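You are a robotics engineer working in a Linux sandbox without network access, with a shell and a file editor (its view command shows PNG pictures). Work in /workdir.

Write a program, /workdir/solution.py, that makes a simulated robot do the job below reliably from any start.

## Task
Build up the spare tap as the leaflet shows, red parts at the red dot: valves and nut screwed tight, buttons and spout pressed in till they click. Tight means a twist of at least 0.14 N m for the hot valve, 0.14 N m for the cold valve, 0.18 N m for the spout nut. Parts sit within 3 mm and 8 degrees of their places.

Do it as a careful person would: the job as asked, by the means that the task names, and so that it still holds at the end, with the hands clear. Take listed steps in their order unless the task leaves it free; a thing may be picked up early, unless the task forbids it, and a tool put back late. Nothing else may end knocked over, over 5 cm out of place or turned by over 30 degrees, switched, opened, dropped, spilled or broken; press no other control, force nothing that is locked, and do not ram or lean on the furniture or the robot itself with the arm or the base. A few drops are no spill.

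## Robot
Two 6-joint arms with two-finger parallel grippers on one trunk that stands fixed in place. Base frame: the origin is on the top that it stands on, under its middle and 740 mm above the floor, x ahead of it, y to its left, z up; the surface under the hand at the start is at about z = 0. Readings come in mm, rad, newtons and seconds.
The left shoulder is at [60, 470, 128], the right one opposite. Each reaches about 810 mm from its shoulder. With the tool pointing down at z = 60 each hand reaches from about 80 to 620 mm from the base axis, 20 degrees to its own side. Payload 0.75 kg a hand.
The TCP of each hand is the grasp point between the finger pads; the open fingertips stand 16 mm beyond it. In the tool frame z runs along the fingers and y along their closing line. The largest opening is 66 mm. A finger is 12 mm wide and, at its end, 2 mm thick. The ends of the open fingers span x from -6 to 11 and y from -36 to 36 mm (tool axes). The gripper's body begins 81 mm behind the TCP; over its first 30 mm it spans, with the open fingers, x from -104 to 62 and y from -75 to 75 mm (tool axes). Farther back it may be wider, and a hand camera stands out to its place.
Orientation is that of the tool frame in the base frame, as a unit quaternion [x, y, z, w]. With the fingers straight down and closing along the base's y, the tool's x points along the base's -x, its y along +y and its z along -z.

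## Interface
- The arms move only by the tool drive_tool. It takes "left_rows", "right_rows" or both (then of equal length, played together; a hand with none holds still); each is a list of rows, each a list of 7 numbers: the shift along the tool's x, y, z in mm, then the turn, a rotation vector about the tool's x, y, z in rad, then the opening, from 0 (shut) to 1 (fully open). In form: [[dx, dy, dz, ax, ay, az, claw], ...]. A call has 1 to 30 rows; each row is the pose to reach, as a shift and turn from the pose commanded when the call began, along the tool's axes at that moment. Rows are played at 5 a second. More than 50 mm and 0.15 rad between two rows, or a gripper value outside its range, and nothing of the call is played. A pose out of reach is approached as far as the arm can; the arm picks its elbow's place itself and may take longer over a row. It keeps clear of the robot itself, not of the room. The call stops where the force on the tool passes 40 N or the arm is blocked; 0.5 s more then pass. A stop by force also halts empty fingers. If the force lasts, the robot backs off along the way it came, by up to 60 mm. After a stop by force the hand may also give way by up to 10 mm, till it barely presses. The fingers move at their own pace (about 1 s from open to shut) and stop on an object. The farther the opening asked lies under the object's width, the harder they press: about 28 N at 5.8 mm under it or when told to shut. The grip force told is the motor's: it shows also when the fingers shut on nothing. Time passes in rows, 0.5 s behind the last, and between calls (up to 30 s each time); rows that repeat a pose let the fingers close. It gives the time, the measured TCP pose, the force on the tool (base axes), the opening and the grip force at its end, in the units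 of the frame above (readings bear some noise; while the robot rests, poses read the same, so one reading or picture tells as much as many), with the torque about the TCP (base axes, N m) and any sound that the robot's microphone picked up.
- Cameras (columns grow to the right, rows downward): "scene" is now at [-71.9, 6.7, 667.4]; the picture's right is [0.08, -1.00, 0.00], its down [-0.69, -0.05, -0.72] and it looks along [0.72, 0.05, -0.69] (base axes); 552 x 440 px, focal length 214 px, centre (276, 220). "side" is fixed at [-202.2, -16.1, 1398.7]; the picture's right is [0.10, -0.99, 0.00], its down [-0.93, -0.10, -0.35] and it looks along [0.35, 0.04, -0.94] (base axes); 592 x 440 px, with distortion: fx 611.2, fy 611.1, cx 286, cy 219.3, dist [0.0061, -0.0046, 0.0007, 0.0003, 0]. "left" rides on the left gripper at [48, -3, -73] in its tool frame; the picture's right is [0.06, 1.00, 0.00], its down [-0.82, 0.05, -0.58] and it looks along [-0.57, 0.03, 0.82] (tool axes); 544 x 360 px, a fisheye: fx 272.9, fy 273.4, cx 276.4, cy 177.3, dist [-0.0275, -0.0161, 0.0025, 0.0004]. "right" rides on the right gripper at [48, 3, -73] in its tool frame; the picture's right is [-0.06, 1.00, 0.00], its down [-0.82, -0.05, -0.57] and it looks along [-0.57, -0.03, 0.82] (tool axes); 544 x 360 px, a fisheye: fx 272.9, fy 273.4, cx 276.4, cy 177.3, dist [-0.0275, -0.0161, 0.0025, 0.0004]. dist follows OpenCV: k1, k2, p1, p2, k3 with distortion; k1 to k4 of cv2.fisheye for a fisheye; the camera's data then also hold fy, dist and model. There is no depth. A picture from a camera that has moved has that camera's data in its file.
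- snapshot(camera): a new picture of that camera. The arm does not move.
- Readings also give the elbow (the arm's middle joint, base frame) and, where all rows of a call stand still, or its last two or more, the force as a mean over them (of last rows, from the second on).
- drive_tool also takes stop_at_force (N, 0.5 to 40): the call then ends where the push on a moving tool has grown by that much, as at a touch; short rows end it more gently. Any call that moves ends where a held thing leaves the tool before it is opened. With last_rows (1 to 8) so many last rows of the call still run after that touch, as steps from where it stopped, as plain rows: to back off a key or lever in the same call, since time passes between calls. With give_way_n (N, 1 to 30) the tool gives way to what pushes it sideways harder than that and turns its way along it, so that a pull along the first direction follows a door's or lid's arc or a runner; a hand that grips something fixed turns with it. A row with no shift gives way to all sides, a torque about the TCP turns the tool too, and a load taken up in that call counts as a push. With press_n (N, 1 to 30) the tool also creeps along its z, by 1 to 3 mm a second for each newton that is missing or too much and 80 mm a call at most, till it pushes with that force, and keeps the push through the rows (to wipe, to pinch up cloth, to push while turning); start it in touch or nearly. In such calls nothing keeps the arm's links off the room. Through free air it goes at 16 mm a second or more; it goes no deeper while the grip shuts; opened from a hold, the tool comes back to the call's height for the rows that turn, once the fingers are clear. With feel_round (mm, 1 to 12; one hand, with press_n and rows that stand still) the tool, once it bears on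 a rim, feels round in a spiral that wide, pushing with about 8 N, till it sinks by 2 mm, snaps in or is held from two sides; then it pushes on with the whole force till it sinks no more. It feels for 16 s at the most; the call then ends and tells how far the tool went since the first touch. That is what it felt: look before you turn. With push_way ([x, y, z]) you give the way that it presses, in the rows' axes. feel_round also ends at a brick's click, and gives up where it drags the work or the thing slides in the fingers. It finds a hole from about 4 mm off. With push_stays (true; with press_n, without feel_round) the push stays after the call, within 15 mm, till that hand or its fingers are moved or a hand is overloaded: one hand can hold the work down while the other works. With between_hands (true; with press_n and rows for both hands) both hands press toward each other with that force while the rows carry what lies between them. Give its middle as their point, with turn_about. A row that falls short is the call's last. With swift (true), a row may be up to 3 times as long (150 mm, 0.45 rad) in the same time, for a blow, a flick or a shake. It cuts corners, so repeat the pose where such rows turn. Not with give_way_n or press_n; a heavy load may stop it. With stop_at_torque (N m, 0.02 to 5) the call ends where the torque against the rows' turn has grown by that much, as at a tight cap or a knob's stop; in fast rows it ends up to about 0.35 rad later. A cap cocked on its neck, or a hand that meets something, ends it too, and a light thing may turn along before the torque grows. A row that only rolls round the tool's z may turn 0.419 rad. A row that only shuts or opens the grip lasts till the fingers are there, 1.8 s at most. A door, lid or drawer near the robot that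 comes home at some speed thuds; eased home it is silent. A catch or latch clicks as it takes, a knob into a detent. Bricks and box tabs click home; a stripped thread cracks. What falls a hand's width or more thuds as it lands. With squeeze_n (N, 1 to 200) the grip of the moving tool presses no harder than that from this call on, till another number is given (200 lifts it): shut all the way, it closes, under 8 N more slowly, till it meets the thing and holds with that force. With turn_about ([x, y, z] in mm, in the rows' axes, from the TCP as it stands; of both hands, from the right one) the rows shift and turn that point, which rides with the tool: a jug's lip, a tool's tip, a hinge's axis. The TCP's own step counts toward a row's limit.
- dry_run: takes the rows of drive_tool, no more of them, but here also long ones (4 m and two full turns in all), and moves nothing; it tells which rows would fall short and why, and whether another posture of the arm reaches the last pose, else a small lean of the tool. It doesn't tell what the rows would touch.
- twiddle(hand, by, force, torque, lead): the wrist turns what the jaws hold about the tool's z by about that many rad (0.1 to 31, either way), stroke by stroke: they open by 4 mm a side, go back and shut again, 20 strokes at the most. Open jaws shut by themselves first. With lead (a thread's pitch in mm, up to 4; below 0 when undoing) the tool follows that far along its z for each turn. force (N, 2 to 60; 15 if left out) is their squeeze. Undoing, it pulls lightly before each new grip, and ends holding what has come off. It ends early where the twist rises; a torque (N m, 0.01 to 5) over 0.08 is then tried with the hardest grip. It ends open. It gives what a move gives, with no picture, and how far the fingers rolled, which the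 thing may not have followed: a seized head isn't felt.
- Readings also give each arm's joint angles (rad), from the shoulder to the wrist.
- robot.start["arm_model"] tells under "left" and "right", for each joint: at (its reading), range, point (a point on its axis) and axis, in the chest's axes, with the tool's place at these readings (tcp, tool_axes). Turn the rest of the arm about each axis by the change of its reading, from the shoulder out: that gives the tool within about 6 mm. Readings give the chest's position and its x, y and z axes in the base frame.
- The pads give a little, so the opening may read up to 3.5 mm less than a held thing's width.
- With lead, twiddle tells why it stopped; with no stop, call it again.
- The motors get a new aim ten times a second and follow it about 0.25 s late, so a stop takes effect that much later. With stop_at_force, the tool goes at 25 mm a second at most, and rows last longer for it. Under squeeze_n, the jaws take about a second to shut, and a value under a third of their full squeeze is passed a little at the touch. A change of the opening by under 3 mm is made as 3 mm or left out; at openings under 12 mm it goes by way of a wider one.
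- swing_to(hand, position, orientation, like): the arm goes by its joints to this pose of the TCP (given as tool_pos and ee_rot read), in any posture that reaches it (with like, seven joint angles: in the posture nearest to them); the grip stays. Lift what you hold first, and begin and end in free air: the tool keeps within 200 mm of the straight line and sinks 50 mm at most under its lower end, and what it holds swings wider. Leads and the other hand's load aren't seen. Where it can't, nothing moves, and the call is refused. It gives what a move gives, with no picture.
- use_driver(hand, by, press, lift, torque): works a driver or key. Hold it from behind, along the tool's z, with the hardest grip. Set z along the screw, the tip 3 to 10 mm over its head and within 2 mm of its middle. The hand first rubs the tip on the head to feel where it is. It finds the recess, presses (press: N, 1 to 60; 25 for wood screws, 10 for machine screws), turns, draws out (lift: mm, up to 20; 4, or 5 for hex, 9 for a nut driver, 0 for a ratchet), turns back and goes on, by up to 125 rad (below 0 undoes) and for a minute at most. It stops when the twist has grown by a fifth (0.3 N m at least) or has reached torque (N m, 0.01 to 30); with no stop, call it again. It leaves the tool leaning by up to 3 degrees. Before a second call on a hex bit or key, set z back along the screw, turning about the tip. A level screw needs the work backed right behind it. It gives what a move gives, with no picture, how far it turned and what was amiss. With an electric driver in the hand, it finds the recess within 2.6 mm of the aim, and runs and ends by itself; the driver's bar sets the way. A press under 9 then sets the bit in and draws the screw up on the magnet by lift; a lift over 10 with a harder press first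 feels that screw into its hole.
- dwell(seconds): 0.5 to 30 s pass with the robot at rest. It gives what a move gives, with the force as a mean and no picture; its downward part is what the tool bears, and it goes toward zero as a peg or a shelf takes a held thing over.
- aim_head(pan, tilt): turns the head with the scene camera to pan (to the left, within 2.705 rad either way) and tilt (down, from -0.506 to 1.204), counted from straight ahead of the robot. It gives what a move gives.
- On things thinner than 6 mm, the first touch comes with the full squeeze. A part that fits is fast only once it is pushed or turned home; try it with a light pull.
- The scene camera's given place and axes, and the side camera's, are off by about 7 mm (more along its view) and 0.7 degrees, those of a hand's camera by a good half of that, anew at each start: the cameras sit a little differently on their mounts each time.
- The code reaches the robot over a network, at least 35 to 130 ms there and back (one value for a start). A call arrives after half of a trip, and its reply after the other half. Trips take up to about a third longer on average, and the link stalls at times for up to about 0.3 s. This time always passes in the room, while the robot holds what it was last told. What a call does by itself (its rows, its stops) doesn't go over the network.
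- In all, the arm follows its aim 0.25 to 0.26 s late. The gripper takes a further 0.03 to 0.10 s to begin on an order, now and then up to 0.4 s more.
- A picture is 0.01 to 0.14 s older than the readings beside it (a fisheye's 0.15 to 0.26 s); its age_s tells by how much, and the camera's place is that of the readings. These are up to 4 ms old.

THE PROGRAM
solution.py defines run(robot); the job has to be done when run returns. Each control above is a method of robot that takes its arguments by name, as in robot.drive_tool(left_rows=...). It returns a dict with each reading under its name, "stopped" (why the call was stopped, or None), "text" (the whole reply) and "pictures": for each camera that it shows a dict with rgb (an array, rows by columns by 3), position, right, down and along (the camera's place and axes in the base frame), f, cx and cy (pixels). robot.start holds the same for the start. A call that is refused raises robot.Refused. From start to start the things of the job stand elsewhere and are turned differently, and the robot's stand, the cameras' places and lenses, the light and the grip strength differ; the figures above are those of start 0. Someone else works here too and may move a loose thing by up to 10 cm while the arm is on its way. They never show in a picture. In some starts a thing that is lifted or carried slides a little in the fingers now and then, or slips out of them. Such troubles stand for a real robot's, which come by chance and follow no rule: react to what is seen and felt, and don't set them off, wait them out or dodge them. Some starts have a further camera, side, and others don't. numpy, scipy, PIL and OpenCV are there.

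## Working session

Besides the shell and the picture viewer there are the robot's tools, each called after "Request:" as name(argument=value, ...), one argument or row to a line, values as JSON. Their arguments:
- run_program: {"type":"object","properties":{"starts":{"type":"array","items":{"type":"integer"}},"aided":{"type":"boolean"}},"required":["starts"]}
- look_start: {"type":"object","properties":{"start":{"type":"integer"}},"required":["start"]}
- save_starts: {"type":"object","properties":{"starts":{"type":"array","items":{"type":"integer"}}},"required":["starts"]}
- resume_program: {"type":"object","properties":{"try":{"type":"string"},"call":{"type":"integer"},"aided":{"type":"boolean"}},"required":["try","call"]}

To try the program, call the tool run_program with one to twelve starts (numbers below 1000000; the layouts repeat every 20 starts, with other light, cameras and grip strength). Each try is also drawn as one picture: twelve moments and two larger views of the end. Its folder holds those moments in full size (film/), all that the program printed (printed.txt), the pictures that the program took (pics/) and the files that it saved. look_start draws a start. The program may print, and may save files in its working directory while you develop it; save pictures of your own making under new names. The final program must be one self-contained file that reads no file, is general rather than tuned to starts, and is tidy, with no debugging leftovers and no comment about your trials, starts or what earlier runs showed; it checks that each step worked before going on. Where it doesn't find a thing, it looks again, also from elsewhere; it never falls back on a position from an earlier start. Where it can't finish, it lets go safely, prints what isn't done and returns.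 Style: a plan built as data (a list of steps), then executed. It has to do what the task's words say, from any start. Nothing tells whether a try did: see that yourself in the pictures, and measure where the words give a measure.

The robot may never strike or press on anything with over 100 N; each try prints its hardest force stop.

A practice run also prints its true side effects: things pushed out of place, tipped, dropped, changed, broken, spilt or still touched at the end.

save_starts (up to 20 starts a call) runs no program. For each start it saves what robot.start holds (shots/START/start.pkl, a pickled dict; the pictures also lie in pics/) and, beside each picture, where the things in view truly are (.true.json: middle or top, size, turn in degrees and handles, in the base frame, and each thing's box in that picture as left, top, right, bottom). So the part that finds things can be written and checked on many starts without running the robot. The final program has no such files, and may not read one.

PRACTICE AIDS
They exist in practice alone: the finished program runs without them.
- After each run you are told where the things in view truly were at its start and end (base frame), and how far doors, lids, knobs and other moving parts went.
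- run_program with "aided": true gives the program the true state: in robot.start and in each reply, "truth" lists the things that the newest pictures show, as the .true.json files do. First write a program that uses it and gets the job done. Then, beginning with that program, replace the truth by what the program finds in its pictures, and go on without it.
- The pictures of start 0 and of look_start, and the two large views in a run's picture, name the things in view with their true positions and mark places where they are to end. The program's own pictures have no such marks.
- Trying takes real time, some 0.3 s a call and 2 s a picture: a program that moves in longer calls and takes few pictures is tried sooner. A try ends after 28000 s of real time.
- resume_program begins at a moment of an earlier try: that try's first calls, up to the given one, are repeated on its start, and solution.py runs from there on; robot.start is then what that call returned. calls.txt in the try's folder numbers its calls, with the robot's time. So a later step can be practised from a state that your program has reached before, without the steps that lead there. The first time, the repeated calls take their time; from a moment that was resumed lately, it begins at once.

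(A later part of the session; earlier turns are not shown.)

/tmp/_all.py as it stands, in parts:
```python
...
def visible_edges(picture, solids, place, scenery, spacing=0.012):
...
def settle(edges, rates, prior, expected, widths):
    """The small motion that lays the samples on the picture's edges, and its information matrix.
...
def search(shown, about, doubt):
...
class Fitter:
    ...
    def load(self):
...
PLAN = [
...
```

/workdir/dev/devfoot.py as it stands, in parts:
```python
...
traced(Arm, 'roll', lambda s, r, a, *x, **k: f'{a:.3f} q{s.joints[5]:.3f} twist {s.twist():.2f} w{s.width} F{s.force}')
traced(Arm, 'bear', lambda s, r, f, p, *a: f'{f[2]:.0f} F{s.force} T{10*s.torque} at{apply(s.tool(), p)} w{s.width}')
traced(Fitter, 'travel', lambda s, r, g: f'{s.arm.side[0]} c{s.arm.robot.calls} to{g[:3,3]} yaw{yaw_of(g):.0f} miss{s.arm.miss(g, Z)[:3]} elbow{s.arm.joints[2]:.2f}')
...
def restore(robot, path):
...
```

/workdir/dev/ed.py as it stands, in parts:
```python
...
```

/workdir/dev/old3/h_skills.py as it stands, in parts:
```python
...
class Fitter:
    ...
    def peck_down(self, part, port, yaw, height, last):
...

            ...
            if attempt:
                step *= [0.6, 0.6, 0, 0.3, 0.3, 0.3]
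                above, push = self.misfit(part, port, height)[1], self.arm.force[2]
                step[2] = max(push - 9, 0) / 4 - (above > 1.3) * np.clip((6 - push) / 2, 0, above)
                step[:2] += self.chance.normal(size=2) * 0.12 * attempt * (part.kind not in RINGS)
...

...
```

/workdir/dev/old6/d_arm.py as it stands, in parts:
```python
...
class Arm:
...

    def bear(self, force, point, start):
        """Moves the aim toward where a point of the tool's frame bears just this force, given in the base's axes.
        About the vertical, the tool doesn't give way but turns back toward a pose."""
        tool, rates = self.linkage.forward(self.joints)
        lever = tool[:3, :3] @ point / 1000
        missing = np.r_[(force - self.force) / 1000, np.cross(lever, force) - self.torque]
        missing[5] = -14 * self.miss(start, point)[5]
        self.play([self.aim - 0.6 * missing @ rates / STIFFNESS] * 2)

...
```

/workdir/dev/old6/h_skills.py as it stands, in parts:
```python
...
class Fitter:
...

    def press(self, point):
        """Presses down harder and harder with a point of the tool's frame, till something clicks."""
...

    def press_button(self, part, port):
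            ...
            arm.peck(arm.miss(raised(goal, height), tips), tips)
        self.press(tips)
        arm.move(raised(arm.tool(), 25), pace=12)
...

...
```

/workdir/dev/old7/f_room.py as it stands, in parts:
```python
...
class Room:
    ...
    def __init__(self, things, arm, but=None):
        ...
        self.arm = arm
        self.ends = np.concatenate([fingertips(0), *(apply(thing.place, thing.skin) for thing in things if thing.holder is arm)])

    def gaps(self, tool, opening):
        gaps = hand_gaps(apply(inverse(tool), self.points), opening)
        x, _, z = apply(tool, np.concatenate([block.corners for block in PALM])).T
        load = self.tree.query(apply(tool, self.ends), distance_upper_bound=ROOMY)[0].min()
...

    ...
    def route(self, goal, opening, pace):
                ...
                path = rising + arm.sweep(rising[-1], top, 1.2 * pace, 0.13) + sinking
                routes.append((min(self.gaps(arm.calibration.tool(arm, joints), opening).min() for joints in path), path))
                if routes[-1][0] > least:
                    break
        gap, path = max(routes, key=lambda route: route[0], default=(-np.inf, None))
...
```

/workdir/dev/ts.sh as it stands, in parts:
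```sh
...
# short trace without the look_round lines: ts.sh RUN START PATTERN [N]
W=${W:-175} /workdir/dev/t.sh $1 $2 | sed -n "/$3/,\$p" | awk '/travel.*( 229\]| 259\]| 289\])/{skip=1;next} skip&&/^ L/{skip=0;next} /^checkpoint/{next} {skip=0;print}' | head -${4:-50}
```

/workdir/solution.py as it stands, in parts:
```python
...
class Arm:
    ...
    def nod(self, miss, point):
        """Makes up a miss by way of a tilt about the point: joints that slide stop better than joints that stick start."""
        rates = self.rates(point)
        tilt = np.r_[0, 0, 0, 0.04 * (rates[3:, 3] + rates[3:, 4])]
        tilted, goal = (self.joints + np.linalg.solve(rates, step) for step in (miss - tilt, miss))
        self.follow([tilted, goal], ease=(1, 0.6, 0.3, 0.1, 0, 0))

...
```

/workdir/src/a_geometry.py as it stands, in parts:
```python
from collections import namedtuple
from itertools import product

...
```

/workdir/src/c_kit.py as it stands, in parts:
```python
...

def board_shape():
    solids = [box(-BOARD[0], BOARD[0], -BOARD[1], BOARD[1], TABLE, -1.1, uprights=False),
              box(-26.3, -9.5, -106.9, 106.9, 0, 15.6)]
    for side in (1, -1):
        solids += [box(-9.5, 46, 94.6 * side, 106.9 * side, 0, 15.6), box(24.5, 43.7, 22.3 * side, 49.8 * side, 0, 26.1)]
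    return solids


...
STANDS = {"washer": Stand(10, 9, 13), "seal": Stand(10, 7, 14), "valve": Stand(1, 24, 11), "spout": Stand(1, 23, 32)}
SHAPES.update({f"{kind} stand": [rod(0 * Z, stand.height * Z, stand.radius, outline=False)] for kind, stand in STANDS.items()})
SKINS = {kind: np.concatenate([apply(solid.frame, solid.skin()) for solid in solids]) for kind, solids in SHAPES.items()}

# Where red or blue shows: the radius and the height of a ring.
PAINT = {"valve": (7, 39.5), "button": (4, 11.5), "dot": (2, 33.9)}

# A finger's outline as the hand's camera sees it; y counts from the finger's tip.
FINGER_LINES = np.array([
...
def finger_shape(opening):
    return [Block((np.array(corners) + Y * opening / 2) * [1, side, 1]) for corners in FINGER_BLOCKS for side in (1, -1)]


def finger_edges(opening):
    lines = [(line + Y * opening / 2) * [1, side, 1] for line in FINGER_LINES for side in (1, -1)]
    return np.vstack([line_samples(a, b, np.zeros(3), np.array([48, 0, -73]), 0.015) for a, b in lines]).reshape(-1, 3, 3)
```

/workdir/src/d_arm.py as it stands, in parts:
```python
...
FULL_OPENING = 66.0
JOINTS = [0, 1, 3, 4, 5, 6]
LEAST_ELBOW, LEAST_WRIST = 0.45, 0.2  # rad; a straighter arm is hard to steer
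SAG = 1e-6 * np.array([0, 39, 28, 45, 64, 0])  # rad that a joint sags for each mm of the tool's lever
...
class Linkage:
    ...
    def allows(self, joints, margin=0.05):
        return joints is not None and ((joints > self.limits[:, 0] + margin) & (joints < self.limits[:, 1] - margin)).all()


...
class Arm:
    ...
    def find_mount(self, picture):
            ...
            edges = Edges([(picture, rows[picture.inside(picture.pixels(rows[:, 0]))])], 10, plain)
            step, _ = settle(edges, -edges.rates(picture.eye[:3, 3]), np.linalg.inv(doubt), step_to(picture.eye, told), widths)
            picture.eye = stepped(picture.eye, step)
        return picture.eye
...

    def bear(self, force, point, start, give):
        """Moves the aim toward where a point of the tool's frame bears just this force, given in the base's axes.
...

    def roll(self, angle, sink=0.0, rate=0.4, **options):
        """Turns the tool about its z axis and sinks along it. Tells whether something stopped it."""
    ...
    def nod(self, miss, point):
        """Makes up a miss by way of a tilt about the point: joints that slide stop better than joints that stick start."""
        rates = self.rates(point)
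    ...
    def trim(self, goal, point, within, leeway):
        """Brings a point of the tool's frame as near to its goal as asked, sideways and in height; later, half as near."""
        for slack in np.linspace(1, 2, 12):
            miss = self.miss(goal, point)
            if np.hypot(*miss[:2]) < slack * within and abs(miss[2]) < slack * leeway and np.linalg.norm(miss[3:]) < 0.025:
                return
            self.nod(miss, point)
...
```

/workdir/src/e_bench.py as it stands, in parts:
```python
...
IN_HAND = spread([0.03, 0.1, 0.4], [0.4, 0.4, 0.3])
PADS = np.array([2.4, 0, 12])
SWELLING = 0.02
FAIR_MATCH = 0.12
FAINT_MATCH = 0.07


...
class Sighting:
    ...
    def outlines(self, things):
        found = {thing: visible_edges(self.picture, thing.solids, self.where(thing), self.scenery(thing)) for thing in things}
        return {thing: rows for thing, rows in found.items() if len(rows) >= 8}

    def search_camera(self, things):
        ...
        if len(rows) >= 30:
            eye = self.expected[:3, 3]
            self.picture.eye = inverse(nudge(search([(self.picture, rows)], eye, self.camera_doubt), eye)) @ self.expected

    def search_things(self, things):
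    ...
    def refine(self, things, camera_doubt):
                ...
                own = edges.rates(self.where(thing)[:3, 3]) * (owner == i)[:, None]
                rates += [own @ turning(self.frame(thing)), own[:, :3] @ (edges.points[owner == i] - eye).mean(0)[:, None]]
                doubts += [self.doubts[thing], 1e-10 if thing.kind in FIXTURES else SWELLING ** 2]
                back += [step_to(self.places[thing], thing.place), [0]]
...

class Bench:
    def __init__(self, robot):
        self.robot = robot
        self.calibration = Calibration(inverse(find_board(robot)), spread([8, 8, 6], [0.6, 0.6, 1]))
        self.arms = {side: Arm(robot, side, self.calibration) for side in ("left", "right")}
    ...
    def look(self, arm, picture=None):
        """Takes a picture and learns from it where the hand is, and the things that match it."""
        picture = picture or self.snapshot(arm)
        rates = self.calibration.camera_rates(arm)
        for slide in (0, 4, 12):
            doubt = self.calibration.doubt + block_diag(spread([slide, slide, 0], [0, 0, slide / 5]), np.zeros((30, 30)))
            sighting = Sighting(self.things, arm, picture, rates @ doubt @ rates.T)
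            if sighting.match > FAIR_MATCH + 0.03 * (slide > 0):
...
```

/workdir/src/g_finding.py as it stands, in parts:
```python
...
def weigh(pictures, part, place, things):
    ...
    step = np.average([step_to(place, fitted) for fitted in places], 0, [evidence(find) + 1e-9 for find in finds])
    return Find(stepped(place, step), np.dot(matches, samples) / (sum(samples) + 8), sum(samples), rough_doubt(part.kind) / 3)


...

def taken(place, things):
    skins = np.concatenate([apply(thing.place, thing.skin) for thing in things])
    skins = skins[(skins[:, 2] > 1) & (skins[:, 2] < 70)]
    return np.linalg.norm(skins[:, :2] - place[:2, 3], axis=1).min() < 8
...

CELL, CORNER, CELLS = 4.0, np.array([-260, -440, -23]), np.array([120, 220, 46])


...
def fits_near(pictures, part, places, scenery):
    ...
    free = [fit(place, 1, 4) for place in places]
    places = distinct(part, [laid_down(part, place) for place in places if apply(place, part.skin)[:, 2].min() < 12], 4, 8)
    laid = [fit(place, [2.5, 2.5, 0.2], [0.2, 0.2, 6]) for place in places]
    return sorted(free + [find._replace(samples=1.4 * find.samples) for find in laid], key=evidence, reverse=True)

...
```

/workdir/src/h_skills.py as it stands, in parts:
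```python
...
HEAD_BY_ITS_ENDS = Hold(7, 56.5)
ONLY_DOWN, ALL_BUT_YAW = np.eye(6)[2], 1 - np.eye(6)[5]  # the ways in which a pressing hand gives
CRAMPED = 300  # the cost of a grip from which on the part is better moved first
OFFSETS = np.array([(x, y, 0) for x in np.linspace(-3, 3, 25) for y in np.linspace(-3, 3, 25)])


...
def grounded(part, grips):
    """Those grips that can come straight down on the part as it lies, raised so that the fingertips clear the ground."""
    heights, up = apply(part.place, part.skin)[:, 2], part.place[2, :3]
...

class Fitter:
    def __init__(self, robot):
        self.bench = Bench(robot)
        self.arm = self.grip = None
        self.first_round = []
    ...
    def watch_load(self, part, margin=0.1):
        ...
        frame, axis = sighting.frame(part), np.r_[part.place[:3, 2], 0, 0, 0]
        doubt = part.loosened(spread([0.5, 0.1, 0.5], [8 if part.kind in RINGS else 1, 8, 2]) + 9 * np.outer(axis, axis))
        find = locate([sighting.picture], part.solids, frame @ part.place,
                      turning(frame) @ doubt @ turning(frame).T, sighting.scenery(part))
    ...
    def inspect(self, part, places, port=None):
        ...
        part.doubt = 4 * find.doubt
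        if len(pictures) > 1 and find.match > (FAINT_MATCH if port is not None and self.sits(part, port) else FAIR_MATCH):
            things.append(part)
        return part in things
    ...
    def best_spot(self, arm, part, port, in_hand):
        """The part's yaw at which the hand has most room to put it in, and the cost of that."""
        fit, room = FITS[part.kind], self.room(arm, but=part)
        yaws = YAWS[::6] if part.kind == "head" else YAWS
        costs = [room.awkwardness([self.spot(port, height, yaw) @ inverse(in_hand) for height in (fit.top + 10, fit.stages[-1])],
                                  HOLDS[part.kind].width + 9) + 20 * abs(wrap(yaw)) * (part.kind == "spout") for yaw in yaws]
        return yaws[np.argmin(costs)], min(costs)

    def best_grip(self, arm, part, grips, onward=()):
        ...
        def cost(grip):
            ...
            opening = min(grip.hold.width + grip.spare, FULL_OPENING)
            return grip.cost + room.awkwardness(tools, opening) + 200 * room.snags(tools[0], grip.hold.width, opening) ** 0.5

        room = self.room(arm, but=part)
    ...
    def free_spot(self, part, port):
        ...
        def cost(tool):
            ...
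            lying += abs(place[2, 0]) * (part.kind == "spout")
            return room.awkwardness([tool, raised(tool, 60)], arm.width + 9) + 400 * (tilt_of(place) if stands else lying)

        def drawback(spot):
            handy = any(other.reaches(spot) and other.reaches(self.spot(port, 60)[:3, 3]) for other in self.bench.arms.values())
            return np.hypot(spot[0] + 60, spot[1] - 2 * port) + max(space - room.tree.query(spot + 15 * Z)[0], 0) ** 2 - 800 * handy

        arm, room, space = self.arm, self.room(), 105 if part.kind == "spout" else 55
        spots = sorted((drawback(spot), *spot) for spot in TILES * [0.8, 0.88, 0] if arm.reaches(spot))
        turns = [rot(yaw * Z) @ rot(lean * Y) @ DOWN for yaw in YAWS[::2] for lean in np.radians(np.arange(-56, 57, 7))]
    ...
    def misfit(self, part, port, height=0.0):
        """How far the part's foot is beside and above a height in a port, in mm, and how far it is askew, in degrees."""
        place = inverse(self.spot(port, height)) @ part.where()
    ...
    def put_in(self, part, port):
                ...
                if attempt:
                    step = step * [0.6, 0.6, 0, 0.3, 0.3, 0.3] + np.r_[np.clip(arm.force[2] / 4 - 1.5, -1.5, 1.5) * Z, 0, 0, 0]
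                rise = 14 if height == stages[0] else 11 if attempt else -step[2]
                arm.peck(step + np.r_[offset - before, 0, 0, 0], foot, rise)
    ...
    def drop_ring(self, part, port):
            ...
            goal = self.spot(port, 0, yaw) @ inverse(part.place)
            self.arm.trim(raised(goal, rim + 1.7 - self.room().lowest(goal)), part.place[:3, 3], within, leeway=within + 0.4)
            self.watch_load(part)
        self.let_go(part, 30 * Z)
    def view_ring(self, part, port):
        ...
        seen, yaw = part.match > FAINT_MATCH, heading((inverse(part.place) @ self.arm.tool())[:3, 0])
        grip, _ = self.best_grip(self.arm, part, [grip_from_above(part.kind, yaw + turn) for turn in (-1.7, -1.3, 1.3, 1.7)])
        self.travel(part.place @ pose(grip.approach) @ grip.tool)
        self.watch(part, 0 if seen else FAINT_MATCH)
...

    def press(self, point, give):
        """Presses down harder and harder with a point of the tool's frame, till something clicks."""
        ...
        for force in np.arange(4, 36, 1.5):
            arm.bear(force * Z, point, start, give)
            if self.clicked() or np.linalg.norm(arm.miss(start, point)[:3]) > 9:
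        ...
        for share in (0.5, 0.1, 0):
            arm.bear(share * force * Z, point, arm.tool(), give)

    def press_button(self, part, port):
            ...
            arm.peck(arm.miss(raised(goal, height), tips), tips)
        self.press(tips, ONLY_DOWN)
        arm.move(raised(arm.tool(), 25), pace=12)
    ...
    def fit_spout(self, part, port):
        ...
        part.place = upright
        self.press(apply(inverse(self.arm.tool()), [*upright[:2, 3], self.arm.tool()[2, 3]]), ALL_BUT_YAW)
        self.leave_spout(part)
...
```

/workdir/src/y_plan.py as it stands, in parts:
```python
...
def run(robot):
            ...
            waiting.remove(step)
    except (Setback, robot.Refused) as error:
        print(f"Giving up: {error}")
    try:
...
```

```bash
cd /workdir; cat > dev/tidy1.py <<'E'
import sys; sys.path.insert(0,'/workdir/dev')
from ed import edit
edit('src/a_geometry.py',[('from collections import namedtuple\n','''"""Builds up the spare tap as its leaflet shows.

The steps are listed in PLAN at the end of the file. The head's camera finds the board; the hands'
cameras find the parts by fitting their shapes to the edges in the pictures. Each such picture also
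tells where the hand truly is, since the soft joints' readings don't. One hand works at a time while
the other rests. Each step ends with a check by sight, feel or sound; after a setback the hand backs
off, the part is searched for if need be, and the step is tried again.
"""

from collections import namedtuple
''')])
edit('src/c_kit.py',[
('''        solids += [box(-9.5, 46, 94.6 * side, 106.9 * side, 0, 15.6), box(24.5, 43.7, 22.3 * side, 49.8 * side, 0, 26.1)]
''','''        solids += [box(-9.5, 46, 94.6 * side, 106.9 * side, 0, 15.6),
                   box(24.5, 43.7, 22.3 * side, 49.8 * side, 0, 26.1)]
'''),
('def board_shape():\n','def board_shape():\n    """The board, with the jig that holds the body."""\n'),
('''SHAPES.update({f"{kind} stand": [rod(0 * Z, stand.height * Z, stand.radius, outline=False)] for kind, stand in STANDS.items()})
SKINS = {kind: np.concatenate([apply(solid.frame, solid.skin()) for solid in solids]) for kind, solids in SHAPES.items()}
''','''SHAPES.update({f"{kind} stand": [rod(0 * Z, stand.height * Z, stand.radius, outline=False)]
               for kind, stand in STANDS.items()})

# Points spread over each shape's surface.
SKINS = {kind: np.concatenate([apply(solid.frame, solid.skin()) for solid in solids])
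         for kind, solids in SHAPES.items()}
'''),
('''    return [Block((np.array(corners) + Y * opening / 2) * [1, side, 1]) for corners in FINGER_BLOCKS for side in (1, -1)]
''','''    return [Block((np.array(corners) + Y * opening / 2) * [1, side, 1])
            for corners in FINGER_BLOCKS for side in (1, -1)]
'''),
('''    return np.vstack([line_samples(a, b, np.zeros(3), np.array([48, 0, -73]), 0.015) for a, b in lines]).reshape(-1, 3, 3)
''','''    eye = np.array([48, 0, -73])
    return np.vstack([line_samples(a, b, np.zeros(3), eye, 0.015) for a, b in lines]).reshape(-1, 3, 3)
'''),
])
edit('src/d_arm.py',[
('JOINTS = [0, 1, 3, 4, 5, 6]\n','JOINTS = [0, 1, 3, 4, 5, 6]  # the third of the seven readings belongs to no joint\n'),
('''        return joints is not None and ((joints > self.limits[:, 0] + margin) & (joints < self.limits[:, 1] - margin)).all()
''','''        low, high = self.limits.T
        return joints is not None and ((joints > low + margin) & (joints < high - margin)).all()
'''),
('''            step, _ = settle(edges, -edges.rates(picture.eye[:3, 3]), np.linalg.inv(doubt), step_to(picture.eye, told), widths)
''','''            rates = -edges.rates(picture.eye[:3, 3])
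            step, _ = settle(edges, rates, np.linalg.inv(doubt), step_to(picture.eye, told), widths)
'''),
('"""Makes up a miss by way of a tilt about the point: joints that slide stop better than joints that stick start."""',
 '"""Makes up a miss by way of a tilt about the point, since joints that stick don\'t follow a small step."""'),
('''        """Brings a point of the tool's frame as near to its goal as asked, sideways and in height; later, half as near."""
''','''        """Brings a point of the tool's frame near to its goal, sideways and in height, asking less with each try."""
'''),
('''            if np.hypot(*miss[:2]) < slack * within and abs(miss[2]) < slack * leeway and np.linalg.norm(miss[3:]) < 0.025:
''','''            if max(np.hypot(*miss[:2]) / within, abs(miss[2]) / leeway) < slack and np.linalg.norm(miss[3:]) < 0.025:
'''),
(('    def bear(self','    def roll(self'),'''    def bear(self, force, point, start):
        """Moves the aim toward where a point of the tool's frame presses down with just this force,
        and in all other ways back toward a pose."""
        lift = self.linkage.forward(self.joints)[1][2]
        back = np.linalg.solve(self.rates(point), self.miss(start, point) * [1, 1, 0, 1, 1, 1])
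        self.play([self.aim - 0.6 * (force - self.force[2]) / 1000 * lift / STIFFNESS + 0.35 * back] * 2)

'''),
])
edit('src/e_bench.py',[
('''PADS = np.array([2.4, 0, 12])
SWELLING = 0.02
FAIR_MATCH = 0.12
FAINT_MATCH = 0.07
''','''
PADS = np.array([2.4, 0, 12])  # the middle of a grip in the tool's frame
SWELLING = 0.02  # the share by which a shiny part may look bigger or smaller than it is
FAIR_MATCH, FAINT_MATCH = 0.12, 0.07  # how well a thing's edges match where it is surely, and possibly, seen
'''),
('''        found = {thing: visible_edges(self.picture, thing.solids, self.where(thing), self.scenery(thing)) for thing in things}
''','''        found = {thing: visible_edges(self.picture, thing.solids, self.where(thing), self.scenery(thing))
                 for thing in things}
'''),
('''            eye = self.expected[:3, 3]
            self.picture.eye = inverse(nudge(search([(self.picture, rows)], eye, self.camera_doubt), eye)) @ self.expected
''','''            step = search([(self.picture, rows)], self.expected[:3, 3], self.camera_doubt)
            self.picture.eye = inverse(nudge(step, self.expected[:3, 3])) @ self.expected
'''),
('''                rates += [own @ turning(self.frame(thing)), own[:, :3] @ (edges.points[owner == i] - eye).mean(0)[:, None]]
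''','''                sight = (edges.points[owner == i] - eye).mean(0)
                rates += [own @ turning(self.frame(thing)), own[:, :3] @ sight[:, None]]
'''),
('''            doubt = self.calibration.doubt + block_diag(spread([slide, slide, 0], [0, 0, slide / 5]), np.zeros((30, 30)))
''','''            doubt = self.calibration.doubt.copy()
            doubt[:6, :6] += spread([slide, slide, 0], [0, 0, slide / 5])
'''),
('''        """Takes a picture and learns from it where the hand is, and the things that match it."""
''','''        """Takes a picture and learns from it where the hand is, and the things that match it.
        Where it matches badly, the board may have slid."""
'''),
('class Bench:\n','class Bench:\n    """The arms and the things on the board."""\n\n'),
])
edit('src/f_room.py',[
('''        self.ends = np.concatenate([fingertips(0), *(apply(thing.place, thing.skin) for thing in things if thing.holder is arm)])
''','''        loads = [apply(thing.place, thing.skin) for thing in things if thing.holder is arm]
        self.ends = np.concatenate([fingertips(0), *loads])
'''),
('''                routes.append((min(self.gaps(arm.calibration.tool(arm, joints), opening).min() for joints in path), path))
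                if routes[-1][0] > least:
''','''                gap = min(self.gaps(arm.calibration.tool(arm, joints), opening).min() for joints in path)
                routes.append((gap, path))
                if gap > least:
'''),
('''    def gaps(self, tool, opening):
        gaps = hand''','''    def gaps(self, tool, opening):
        """The palm's gaps to the board, the leaflet and each thing; then the fingers' to each thing, and the load's."""
        gaps = hand'''),
])
edit('src/g_finding.py',[
('''    return Find(stepped(place, step), np.dot(matches, samples) / (sum(samples) + 8), sum(samples), rough_doubt(part.kind) / 3)
''','''    match = np.dot(matches, samples) / (sum(samples) + 8)
    return Find(stepped(place, step), match, sum(samples), rough_doubt(part.kind) / 3)
'''),
('''    places = distinct(part, [laid_down(part, place) for place in places if apply(place, part.skin)[:, 2].min() < 12], 4, 8)
    laid = [fit(place, [2.5, 2.5, 0.2], [0.2, 0.2, 6]) for place in places]
''','''    places = [laid_down(part, place) for place in places if apply(place, part.skin)[:, 2].min() < 12]
    laid = [fit(place, [2.5, 2.5, 0.2], [0.2, 0.2, 6]) for place in distinct(part, places, 4, 8)]
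'''),
('def taken(place, things):\n','def taken(place, things):\n    """Whether one of the things stands at this place already."""\n'),
('CELL, CORNER, CELLS = 4.0, np.array([-260, -440, -23]), np.array([120, 220, 46])\n','CELL, CORNER, CELLS = 4.0, np.array([-260, -440, -23]), np.array([120, 220, 46])  # a grid of the space round the board\n'),
])
edit('src/h_skills.py',[
('"""Those grips that can come straight down on the part as it lies, raised so that the fingertips clear the ground."""',
 '"""The grips that can come straight down on the part as it lies, raised till the fingertips clear the ground."""'),
('''        doubt = part.loosened(spread([0.5, 0.1, 0.5], [8 if part.kind in RINGS else 1, 8, 2]) + 9 * np.outer(axis, axis))
''','''        swing = spread([0.5, 0.1, 0.5], [8 if part.kind in RINGS else 1, 8, 2])
        doubt = part.loosened(swing + 9 * np.outer(axis, axis))
'''),
('''        if len(pictures) > 1 and find.match > (FAINT_MATCH if port is not None and self.sits(part, port) else FAIR_MATCH):
''','''        least = FAINT_MATCH if port is not None and self.sits(part, port) else FAIR_MATCH
        if find.match > least + 0.06 * (len(pictures) < 2):
'''),
('''        fit, room = FITS[part.kind], self.room(arm, but=part)
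        yaws = YAWS[::6] if part.kind == "head" else YAWS
        costs = [room.awkwardness([self.spot(port, height, yaw) @ inverse(in_hand) for height in (fit.top + 10, fit.stages[-1])],
                                  HOLDS[part.kind].width + 9) + 20 * abs(wrap(yaw)) * (part.kind == "spout") for yaw in yaws]
        return yaws[np.argmin(costs)], min(costs)
''','''        def cost(yaw):
            tools = [self.spot(port, height, yaw) @ inverse(in_hand) for height in (fit.top + 10, fit.stages[-1])]
            return room.awkwardness(tools, HOLDS[part.kind].width + 9) + 20 * abs(wrap(yaw)) * (part.kind == "spout")

        fit, room = FITS[part.kind], self.room(arm, but=part)
        yaws = YAWS[::6] if part.kind == "head" else YAWS
        return min(((yaw, cost(yaw)) for yaw in yaws), key=lambda choice: choice[1])
'''),
('''            return grip.cost + room.awkwardness(tools, opening) + 200 * room.snags(tools[0], grip.hold.width, opening) ** 0.5
''','''            snags = room.snags(tools[0], grip.hold.width, opening)
            return grip.cost + room.awkwardness(tools, opening) + 200 * snags ** 0.5
'''),
('''            return room.awkwardness([tool, raised(tool, 60)], arm.width + 9) + 400 * (tilt_of(place) if stands else lying)
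''','''            awkward = room.awkwardness([tool, raised(tool, 60)], arm.width + 9)
            return awkward + 400 * (tilt_of(place) if stands else lying)
'''),
('''            handy = any(other.reaches(spot) and other.reaches(self.spot(port, 60)[:3, 3]) for other in self.bench.arms.values())
            return np.hypot(spot[0] + 60, spot[1] - 2 * port) + max(space - room.tree.query(spot + 15 * Z)[0], 0) ** 2 - 800 * handy
''','''            handy = any(other.reaches(spot) and other.reaches(self.spot(port, 60)[:3, 3])
                        for other in self.bench.arms.values())
            crowded = max(space - room.tree.query(spot + 15 * Z)[0], 0)
            return np.hypot(spot[0] + 60, spot[1] - 2 * port) + crowded ** 2 - 800 * handy
'''),
('''"""How far the part's foot is beside and above a height in a port, in mm, and how far it is askew, in degrees."""''',
 '''"""How many mm the part's foot is beside and above a height in a port, and how many degrees it is askew."""'''),
('''                    step = step * [0.6, 0.6, 0, 0.3, 0.3, 0.3] + np.r_[np.clip(arm.force[2] / 4 - 1.5, -1.5, 1.5) * Z, 0, 0, 0]
''','''                    step *= [0.6, 0.6, 0, 0.3, 0.3, 0.3]
                    step[2] = np.clip(arm.force[2] / 4 - 1.5, -1.5, 1.5)
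'''),
('''            self.arm.trim(raised(goal, rim + 1.7 - self.room().lowest(goal)), part.place[:3, 3], within, leeway=within + 0.4)
''','''            goal = raised(goal, rim + 1.7 - self.room().lowest(goal))
            self.arm.trim(goal, part.place[:3, 3], within, leeway=within + 0.4)
'''),
('''        grip, _ = self.best_grip(self.arm, part, [grip_from_above(part.kind, yaw + turn) for turn in (-1.7, -1.3, 1.3, 1.7)])
''','''        grips = [grip_from_above(part.kind, yaw + turn) for turn in (-1.7, -1.3, 1.3, 1.7)]
        grip, _ = self.best_grip(self.arm, part, grips)
'''),
('ONLY_DOWN, ALL_BUT_YAW = np.eye(6)[2], 1 - np.eye(6)[5]  # the ways in which a pressing hand gives\n',''),
('for y in np.linspace(-3, 3, 25)])\n','for y in np.linspace(-3, 3, 25)])  # where to try a port\n'),
('def press(self, point, give):','def press(self, point):'),
('arm.bear(force * Z, point, start, give)','arm.bear(force, point, start)'),
('arm.bear(share * force * Z, point, arm.tool(), give)','arm.bear(share * force, point, start)'),
('self.press(tips, ONLY_DOWN)','self.press(tips)'),
(', ALL_BUT_YAW)',')'),
('class Fitter:\n','''class Fitter:
    """Does the steps with one arm at a time. A port is given by its y in the body's frame."""

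'''),
])
E
grep -n -B2 -A8 'def bear' dev/old7/d_arm.py | head -20
```

```text
279-        self.play([base + ways[:, 2] * rise * share for share in (0.6, 1, 1, 0.65, 0.35, 0.15, 0, 0)])
280-
281:    def bear(self, force, point, start, give):
282-        """Moves the aim toward where a point of the tool's frame bears just this force, given in the base's axes.
283-        In those of the six ways in which the tool isn't to give, it goes back toward a pose instead."""
284-        tool, rates = self.linkage.forward(self.joints)
285-        lever = tool[:3, :3] @ point / 1000
286-        missing = give * np.r_[(force - self.force) / 1000, np.cross(lever, force) - self.torque]
287-        back = np.linalg.solve(self.rates(point), (1 - give) * self.miss(start, point))
288-        self.play([self.aim - 0.6 * missing @ rates / STIFFNESS + 0.35 * back] * 2)
289-
```

```bash
cd /workdir; python3 - <<'E'
s=open('dev/tidy1.py').read()
s=s.replace('''        lift = self.linkage.forward(self.joints)[1][2]
        back = np.linalg.solve(self.rates(point), self.miss(start, point) * [1, 1, 0, 1, 1, 1])
        self.play([self.aim - 0.6 * (force - self.force[2]) / 1000 * lift / STIFFNESS + 0.35 * back] * 2)
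''','''        rates = self.rates(point)
        back = np.linalg.solve(rates, self.miss(start, point) * [1, 1, 0, 1, 1, 1])
        self.play([self.aim - 0.6 * (force - self.force[2]) / 1000 * rates[2] / STIFFNESS + 0.35 * back] * 2)
''').replace('''('arm.bear(share * force * Z, point, arm.tool(), give)','arm.bear(share * force, point, start)'),''',
'''("""        for share in (0.5, 0.1, 0):
            arm.bear(share * force * Z, point, arm.tool(), give)""","""        end = arm.tool()
        for share in (0.5, 0.1, 0):
            arm.bear(share * force, point, end)"""),''')
open('dev/tidy1.py','w').write(s)
E
python3 dev/tidy1.py && awk 'length>120{print FILENAME":"FNR":"$0}' src/*.py
cat > dev/final.sh <<'E'
#!/bin/bash
cd /workdir; cat src/[a-y]_*.py > solution.py; python3 -m py_compile solution.py; wc -l solution.py
E
chmod +x dev/final.sh; cat dev/lib.py | head -20
cat > dev/unused.py <<'E'
import ast,re,collections
s=open('/workdir/solution.py').read(); t=ast.parse(s)
loads=collections.Counter()
for n in ast.walk(t):
    if isinstance(n,ast.Name) and isinstance(n.ctx,ast.Load): loads[n.id]+=1
    if isinstance(n,ast.Attribute) and isinstance(n.ctx,ast.Load): loads[n.attr]+=1
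for n in ast.walk(t):
    if isinstance(n,(ast.FunctionDef,ast.ClassDef)) and not loads[n.name] and not n.name.startswith('__'): print('def',n.name)
    if isinstance(n,(ast.Import,ast.ImportFrom)):
        for a in n.names:
            if not loads[a.asname or a.name]: print('import',a.name)
    if isinstance(n,ast.Attribute) and isinstance(n.ctx,ast.Store) and not loads[n.attr]: print('attr',n.attr)
    if isinstance(n,ast.FunctionDef):
        l={m.id for m in ast.walk(n) if isinstance(m,ast.Name) and isinstance(m.ctx,ast.Load)}
        for m in ast.walk(n):
            if isinstance(m,ast.Name) and isinstance(m.ctx,ast.Store) and m.id not in l and m.id!='_': print('local',n.name,m.id)
        for a in n.args.args:
            if a.arg not in l and a.arg!='self': print('arg',n.name,a.arg)
for n in t.body:
    if isinstance(n,ast.Assign):
        for m in ast.walk(n.targets[0]):
            if isinstance(m,ast.Name) and not loads[m.id]: print('const',m.id)
E
dev/final.sh; python3 dev/unused.py
```

```text
import glob,pickle,sys,os,time
_src=''.join(open(f).read() for f in sorted(glob.glob('/workdir/src/[a-y]_*.py')))+open('/workdir/dev/devfoot.py').read()
open('/tmp/_all.py','w').write(_src)
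exec(compile(_src,'/tmp/_all.py','exec'))
Bench.look=_look
class Fake:
    Refused=Exception
    def __init__(s,n=0): s.start=pickle.load(open(f'/workdir/shots/{n}/start.pkl','rb'))
_B=[]
def loadlook(f,when='after'):
    r=pickle.load(open(f,'rb')); shot=dict(r['shot']); shot['rgb']=cv2.imdecode(shot['rgb'],1); c=Picture(shot)
    if not _B: _B.append(Bench(Fake()))
    b=copy.copy(_B[0]); b.calibration=copy.copy(b.calibration); b.arms={k:copy.copy(a) for k,a in b.arms.items()}
    for a in b.arms.values(): a.calibration=b.calibration
    set_state(b,r[when]); a=b.arms[r['side']]; c.eye=r['eye'] if when=='after' else a.tool()@a.mount; c.name=f.split('/')[-1][:-4]+' '+r['side']; c.rec=r; c.fingers=[(finger_shape(a.width),inverse(a.mount))]
    return b,a,c
def loadsnap(f):
    r=pickle.load(open(f,'rb')); h=list(r['pictures'])[0]; c=Picture(r['pictures'][h]); c.truth=r.get('truth'); c.state=r.get('state'); c.hand=h; c.name=f.split('/')[-1][:-4]
    c.told=c.eye.copy()
    return c
2180 solution.py
arg edges spacing
```

```bash
cd /workdir; export OMP_NUM_THREADS=1 OPENBLAS_NUM_THREADS=1; python3 - <<'E'
import sys; sys.path.insert(0,'dev')
from ed import edit
edit('src/y_plan.py',[('''    except (Setback, robot.Refused) as error:
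        print(f"Giving up''','''    except Exception as error:  # whatever it is, the hand still has to let go
        print(f"Giving up''')])
edit('dev/devfoot.py',[("f'{f[2]:.0f} F{s.force} T","f'{f:.0f} F{s.force} T")])
E
cd dev; timeout 500 python3 mock.py 31; cat > m8.py <<'E'
from lib import *
import lib
st=pickle.load(open('/workdir/runs/060_start31/ck_0.pkl','rb'))
class R(Fake):
    def __init__(s): s.start=st['start']
f,spare,hot,part=restore(R(),'/workdir/runs/060_start31/ck_0.pkl'); lib.RECS.clear(); a=f.arm
a.play=lambda aims:lib._print(step_to(a.linkage.forward(a.aim)[0],a.linkage.forward(aims[0])[0]))
a.force=np.zeros(3); a.bear(10,np.array([3,0,15.]),a.tool())
E
python3 m8.py; cd ..; dev/final.sh
```

```text
0l 0r 2r 2l 0l 0r 2l 4l 66r 0l 2l 5r 0r 0l 38r 40l 137l ok
[-0.2 -0.1 -5.7 -0.   0.  -0. ]
2180 solution.py
```

Request:
run_program(
  starts=[200,203,208,211],
)

```text
start 200: the program ran to its end; ended at 1211 s after 655 calls; force stops 0; side effects: none; picture: runs/070_start200/film.png
truly, at the start (base frame, mm): valve jumper middle [223.0, 140.0, 42.0], turned -90.0 degrees; fibre washer middle [223.0, 80.0, 35.0], turned -90.0 degrees; valve shroud middle [368.0, 145.0, 41.0], turned -90.0 degrees; cross head middle [338.0, 240.0, 33.0], turned -110.0 degrees; valve jumper middle [223.0, -180.0, 42.0], turned -90.0 degrees; fibre washer middle [223.0, -120.0, 35.0], turned -90.0 degrees; valve shroud middle [368.0, -185.0, 41.0], turned -90.0 degrees; cross head middle [338.0, -280.0, 33.0], turned -70.0 degrees; spout seal middle [223.0, 15.0, 36.0], turned -90.0 degrees; hot valve middle [298.0, 155.0, 60.0], turned -90.0 degrees; index button middle [253.0, 225.0, 30.0], turned -90.0 degrees; cold valve middle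 [298.0, -195.0, 60.0], turned -90.0 degrees; index button middle [253.0, -265.0, 30.0], turned -90.0 degrees; spout nut middle [223.0, -55.0, 33.0], turned -90.0 degrees; swan neck spout middle [425.0, -205.0, 117.0], turned -180.0 degrees; mixer body middle [350.0, -20.0, 56.0], turned -90.0 degrees
truly, at the end (base frame, mm): valve jumper middle [323.0, 55.0, 78.0], turned -90.0 degrees; fibre washer middle [323.0, 55.0, 81.0], turned -61.0 degrees; valve shroud middle [322.0, 55.0, 99.0], turned -105.0 degrees; cross head middle [323.0, 55.0, 125.0], turned -86.0 degrees; valve jumper middle [322.0, -96.0, 78.0], turned -104.0 degrees; fibre washer middle [322.0, -95.0, 81.0], turned -105.0 degrees; valve shroud middle [323.0, -97.0, 99.0], turned 120.0 degrees; cross head middle [323.0, -96.0, 125.0], turned -1.0 degrees; spout seal middle [323.0, -20.0, 88.0], turned -105.0 degrees; hot valve middle [323.0, 55.0, 106.0], turned -75.0 degrees; index button middle [323.0, 55.0, 141.0], turned -104.0 degrees; cold valve middle [323.0, -95.0, 106.0], turned -70.0 degrees; index button middle [323.0, -95.0, 141.0], turned -90.0 degrees; spout nut middle [323.0, -20.0, 84.0], turned -161.0 degrees; swan neck spout middle [266.0, -20.0, 153.0], turned -90.0 degrees; mixer body middle [349.0, -20.0, 56.0], turned -90.0 degrees
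The tap is built.

start 203: the program ran to its end; ended at 1102 s after 652 calls; force stops 0; side effects: none; picture: runs/070_start203/film.png
truly, at the start (base frame, mm): valve jumper middle [173.0, 140.0, 42.0], turned -90.0 degrees; fibre washer middle [173.0, 80.0, 35.0], turned -90.0 degrees; valve shroud middle [318.0, 145.0, 41.0], turned -90.0 degrees; cross head middle [288.0, 240.0, 33.0], turned -110.0 degrees; valve jumper middle [173.0, -180.0, 42.0], turned -90.0 degrees; fibre washer middle [173.0, -120.0, 35.0], turned -90.0 degrees; valve shroud middle [318.0, -185.0, 41.0], turned -90.0 degrees; cross head middle [288.0, -280.0, 33.0], turned -70.0 degrees; spout seal middle [173.0, 15.0, 36.0], turned -90.0 degrees; hot valve middle [248.0, 155.0, 60.0], turned -90.0 degrees; index button middle [203.0, 225.0, 30.0], turned -90.0 degrees; cold valve middle [248.0, -195.0, 60.0], turned -90.0 degrees; index button middle [203.0, -265.0, 30.0], turned -90.0 degrees; spout nut middle [173.0, -55.0, 33.0], turned -90.0 degrees; swan neck spout middle [375.0, -205.0, 117.0], turned 180.0 degrees; mixer body middle [300.0, -20.0, 56.0], turned -90.0 degrees
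truly, at the end (base frame, mm): valve jumper middle [273.0, 54.0, 78.0], turned -75.0 degrees; fibre washer middle [274.0, 55.0, 81.0], turned -60.0 degrees; valve shroud middle [273.0, 55.0, 99.0], turned -121.0 degrees; cross head middle [274.0, 55.0, 125.0], turned -90.0 degrees; valve jumper middle [273.0, -96.0, 78.0], turned -83.0 degrees; fibre washer middle [272.0, -95.0, 81.0], turned -94.0 degrees; valve shroud middle [272.0, -96.0, 99.0], turned 135.0 degrees; cross head middle [272.0, -96.0, 125.0], turned 0.0 degrees; spout seal middle [273.0, -20.0, 88.0], turned -106.0 degrees; hot valve middle [274.0, 55.0, 106.0], turned -103.0 degrees; index button middle [274.0, 55.0, 141.0], turned -73.0 degrees; cold valve middle [272.0, -95.0, 106.0], turned -102.0 degrees; index button middle [272.0, -95.0, 141.0], turned -76.0 degrees; spout nut middle [273.0, -20.0, 84.0], turned -141.0 degrees; swan neck spout middle [217.0, -21.0, 153.0], turned -89.0 degrees; mixer leaflet middle [525.0, 199.0, 133.0], turned -91.0 degrees
The tap is built.

start 208: the program ran to its end; ended at 1082 s after 638 calls; force stops 0; side effects: none; picture: runs/070_start208/film.png
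truly, at the start (base frame, mm): valve jumper middle [223.0, 90.0, 42.0], turned -90.0 degrees; fibre washer middle [223.0, 30.0, 35.0], turned -90.0 degrees; valve shroud middle [368.0, 95.0, 41.0], turned -90.0 degrees; cross head middle [338.0, 190.0, 33.0], turned -110.0 degrees; valve jumper middle [223.0, -230.0, 42.0], turned -90.0 degrees; fibre washer middle [223.0, -170.0, 35.0], turned -90.0 degrees; valve shroud middle [368.0, -235.0, 41.0], turned -90.0 degrees; cross head middle [338.0, -330.0, 33.0], turned -70.0 degrees; spout seal middle [223.0, -35.0, 36.0], turned -90.0 degrees; hot valve middle [298.0, 105.0, 60.0], turned -90.0 degrees; index button middle [253.0, 175.0, 30.0], turned -90.0 degrees; cold valve middle [298.0, -245.0, 60.0], turned -90.0 degrees; index button middle [253.0, -315.0, 30.0], turned -90.0 degrees; spout nut middle [223.0, -105.0, 33.0], turned -90.0 degrees; swan neck spout middle [425.0, -255.0, 117.0], turned 180.0 degrees; mixer body middle [350.0, -70.0, 56.0], turned -90.0 degrees
truly, at the end (base frame, mm): valve jumper middle [322.0, 4.0, 78.0], turned -90.0 degrees; fibre washer middle [322.0, 4.0, 81.0], turned -58.0 degrees; valve shroud middle [323.0, 4.0, 99.0], turned -119.0 degrees; cross head middle [323.0, 4.0, 125.0], turned -89.0 degrees; valve jumper middle [323.0, -145.0, 78.0], turned -107.0 degrees; fibre washer middle [322.0, -146.0, 81.0], turned -95.0 degrees; valve shroud middle [321.0, -146.0, 99.0], turned 134.0 degrees; cross head middle [322.0, -146.0, 125.0], turned 0.0 degrees; spout seal middle [323.0, -70.0, 88.0], turned -119.0 degrees; hot valve middle [323.0, 4.0, 106.0], turned -102.0 degrees; index button middle [323.0, 4.0, 141.0], turned -76.0 degrees; cold valve middle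 [323.0, -146.0, 106.0], turned -71.0 degrees; index button middle [323.0, -146.0, 141.0], turned -90.0 degrees; spout nut middle [323.0, -71.0, 84.0], turned -122.0 degrees; swan neck spout middle [266.0, -71.0, 153.0], turned -89.0 degrees; mixer body middle [349.0, -71.0, 56.0], turned -90.0 degrees
The tap is built.

start 211: the program ran to its end; ended at 1079 s after 474 calls; force stops 0; side effects: none; picture: runs/070_start211/film.png
truly, at the start (base frame, mm): valve jumper middle [273.0, 190.0, 42.0], turned -90.0 degrees; fibre washer middle [273.0, 130.0, 35.0], turned -90.0 degrees; valve shroud middle [418.0, 195.0, 41.0], turned -90.0 degrees; cross head middle [388.0, 290.0, 33.0], turned -110.0 degrees; valve jumper middle [273.0, -130.0, 42.0], turned -90.0 degrees; fibre washer middle [273.0, -70.0, 35.0], turned -90.0 degrees; valve shroud middle [418.0, -135.0, 41.0], turned -90.0 degrees; cross head middle [388.0, -230.0, 33.0], turned -70.0 degrees; spout seal middle [273.0, 65.0, 36.0], turned -90.0 degrees; hot valve middle [348.0, 205.0, 60.0], turned -90.0 degrees; index button middle [303.0, 275.0, 30.0], turned -90.0 degrees; cold valve middle [348.0, -145.0, 60.0], turned -90.0 degrees; index button middle [303.0, -215.0, 30.0], turned -90.0 degrees; spout nut middle [273.0, -5.0, 33.0], turned -90.0 degrees; swan neck spout middle [475.0, -155.0, 117.0], turned -180.0 degrees; mixer body middle [399.0, 30.0, 56.0], turned -90.0 degrees
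truly, at the end (base frame, mm): valve jumper middle [373.0, 106.0, 78.0], turned -75.0 degrees; fibre washer middle [373.0, 106.0, 81.0], turned -42.0 degrees; valve shroud middle [418.0, 195.0, 41.0], turned -90.0 degrees; cross head middle [388.0, 290.0, 33.0], turned -110.0 degrees; valve jumper middle [373.0, -44.0, 78.0], turned -91.0 degrees; fibre washer middle [373.0, -44.0, 81.0], turned -106.0 degrees; valve shroud middle [418.0, -135.0, 41.0], turned -90.0 degrees; cross head middle [388.0, -230.0, 33.0], turned -70.0 degrees; spout seal middle [273.0, 65.0, 36.0], turned -90.0 degrees; hot valve middle [374.0, 106.0, 106.0], turned -105.0 degrees; index button middle [303.0, 275.0, 30.0], turned -90.0 degrees; cold valve middle [374.0, -94.0, 35.0], turned 109.0 degrees; index button middle [303.0, -215.0, 30.0], turned -90.0 degrees; spout nut middle [273.0, -5.0, 33.0], turned -90.0 degrees; swan neck spout middle [473.0, -155.0, 116.0], turned -179.0 degrees; mixer body middle [400.0, 31.0, 56.0], turned -90.0 degrees
cold valve screwed tight: the right arm stopped: stopped in row 6 (right hand): the held thing left the tool; the commanded pose is now the measured one
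cold valve screwed tight: something is in the right hand's way
cold valve screwed tight: something is in the right hand's way
cold valve screwed tight: something is in the right hand's way
cold valve screwed tight: something is in the right hand's way
cold valve screwed tight: something is in the right hand's way
cold valve screwed tight: something is in the right hand's way
Giving up: something is in the right hand's way
Not done: cold valve screwed tight; seal onto the middle port; spout nut screwed tight; shroud over the cold valve; shroud over the hot valve; cross head onto the hot valve; cross head onto the cold valve; blue button pressed in; red button pressed in; spout pressed in
```

```bash
cd /workdir/runs/070_start211; ls; ls pics | wc -l; ls pics | tail -5; head -c 1200 calls.txt; grep -n -i 'left the tool' calls.txt | cut -c1-200
```

```text
calls.txt
film
film.png
pics
printed.txt
solution.py
300
501_right.png
504_right.json
504_right.png
506_right.json
506_right.png
1 4.4 s swing_to
2 7.1 s drive_tool
3 8.6 s swing_to
4 12.2 s drive_tool
5 15.9 s drive_tool
6 15.9 s snapshot
7 18.6 s drive_tool
8 18.6 s snapshot
9 21.2 s drive_tool
10 21.3 s snapshot
11 23.9 s drive_tool
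12 23.9 s snapshot
13 27.0 s drive_tool
14 30.2 s drive_tool
15 30.2 s snapshot
16 32.9 s drive_tool
17 32.9 s snapshot
18 35.5 s drive_tool
19 35.5 s snapshot
20 38.2 s drive_tool
21 38.2 s snapshot
22 71.0 s drive_tool
23 74.8 s drive_tool
24 74.8 s snapshot
25 78.3 s drive_tool
26 78.4 s snapshot
27 81.9 s drive_tool
28 82.0 s snapshot
29 92.5 s drive_tool
30 95.3 s drive_tool
31 95.3 s snapshot
32 97.7 s drive_tool
33 97.8 s snapshot
34 98.8 s drive_tool
35 100.4 s drive_tool
36 100.4 s snapshot
37 103.2 s drive_tool
38 103.3 s snapshot
39 107.4 s drive_tool
40 107.4 s snapshot
41 109.3 s drive_tool
42 109.4 s snapshot
43 111.9 s drive_tool
44 114.0 s drive_tool
45 116.2 s drive_tool
46 116.3 s snapshot
47 117.8 s drive_tool
48 119.5 s drive_tool
49 119.6 s snapshot
50 128.4 s drive_tool
51 131.6 s drive_tool
52 131.7 s snapshot
53 134.0 s drive_tool
54 134.0 s snapshot
55 135.1 s drive_tool
56 136.6 s drive_tool
57 136.7 s snapshot
58 139.5 s drive_tool
59 139.6 s snapsho
```

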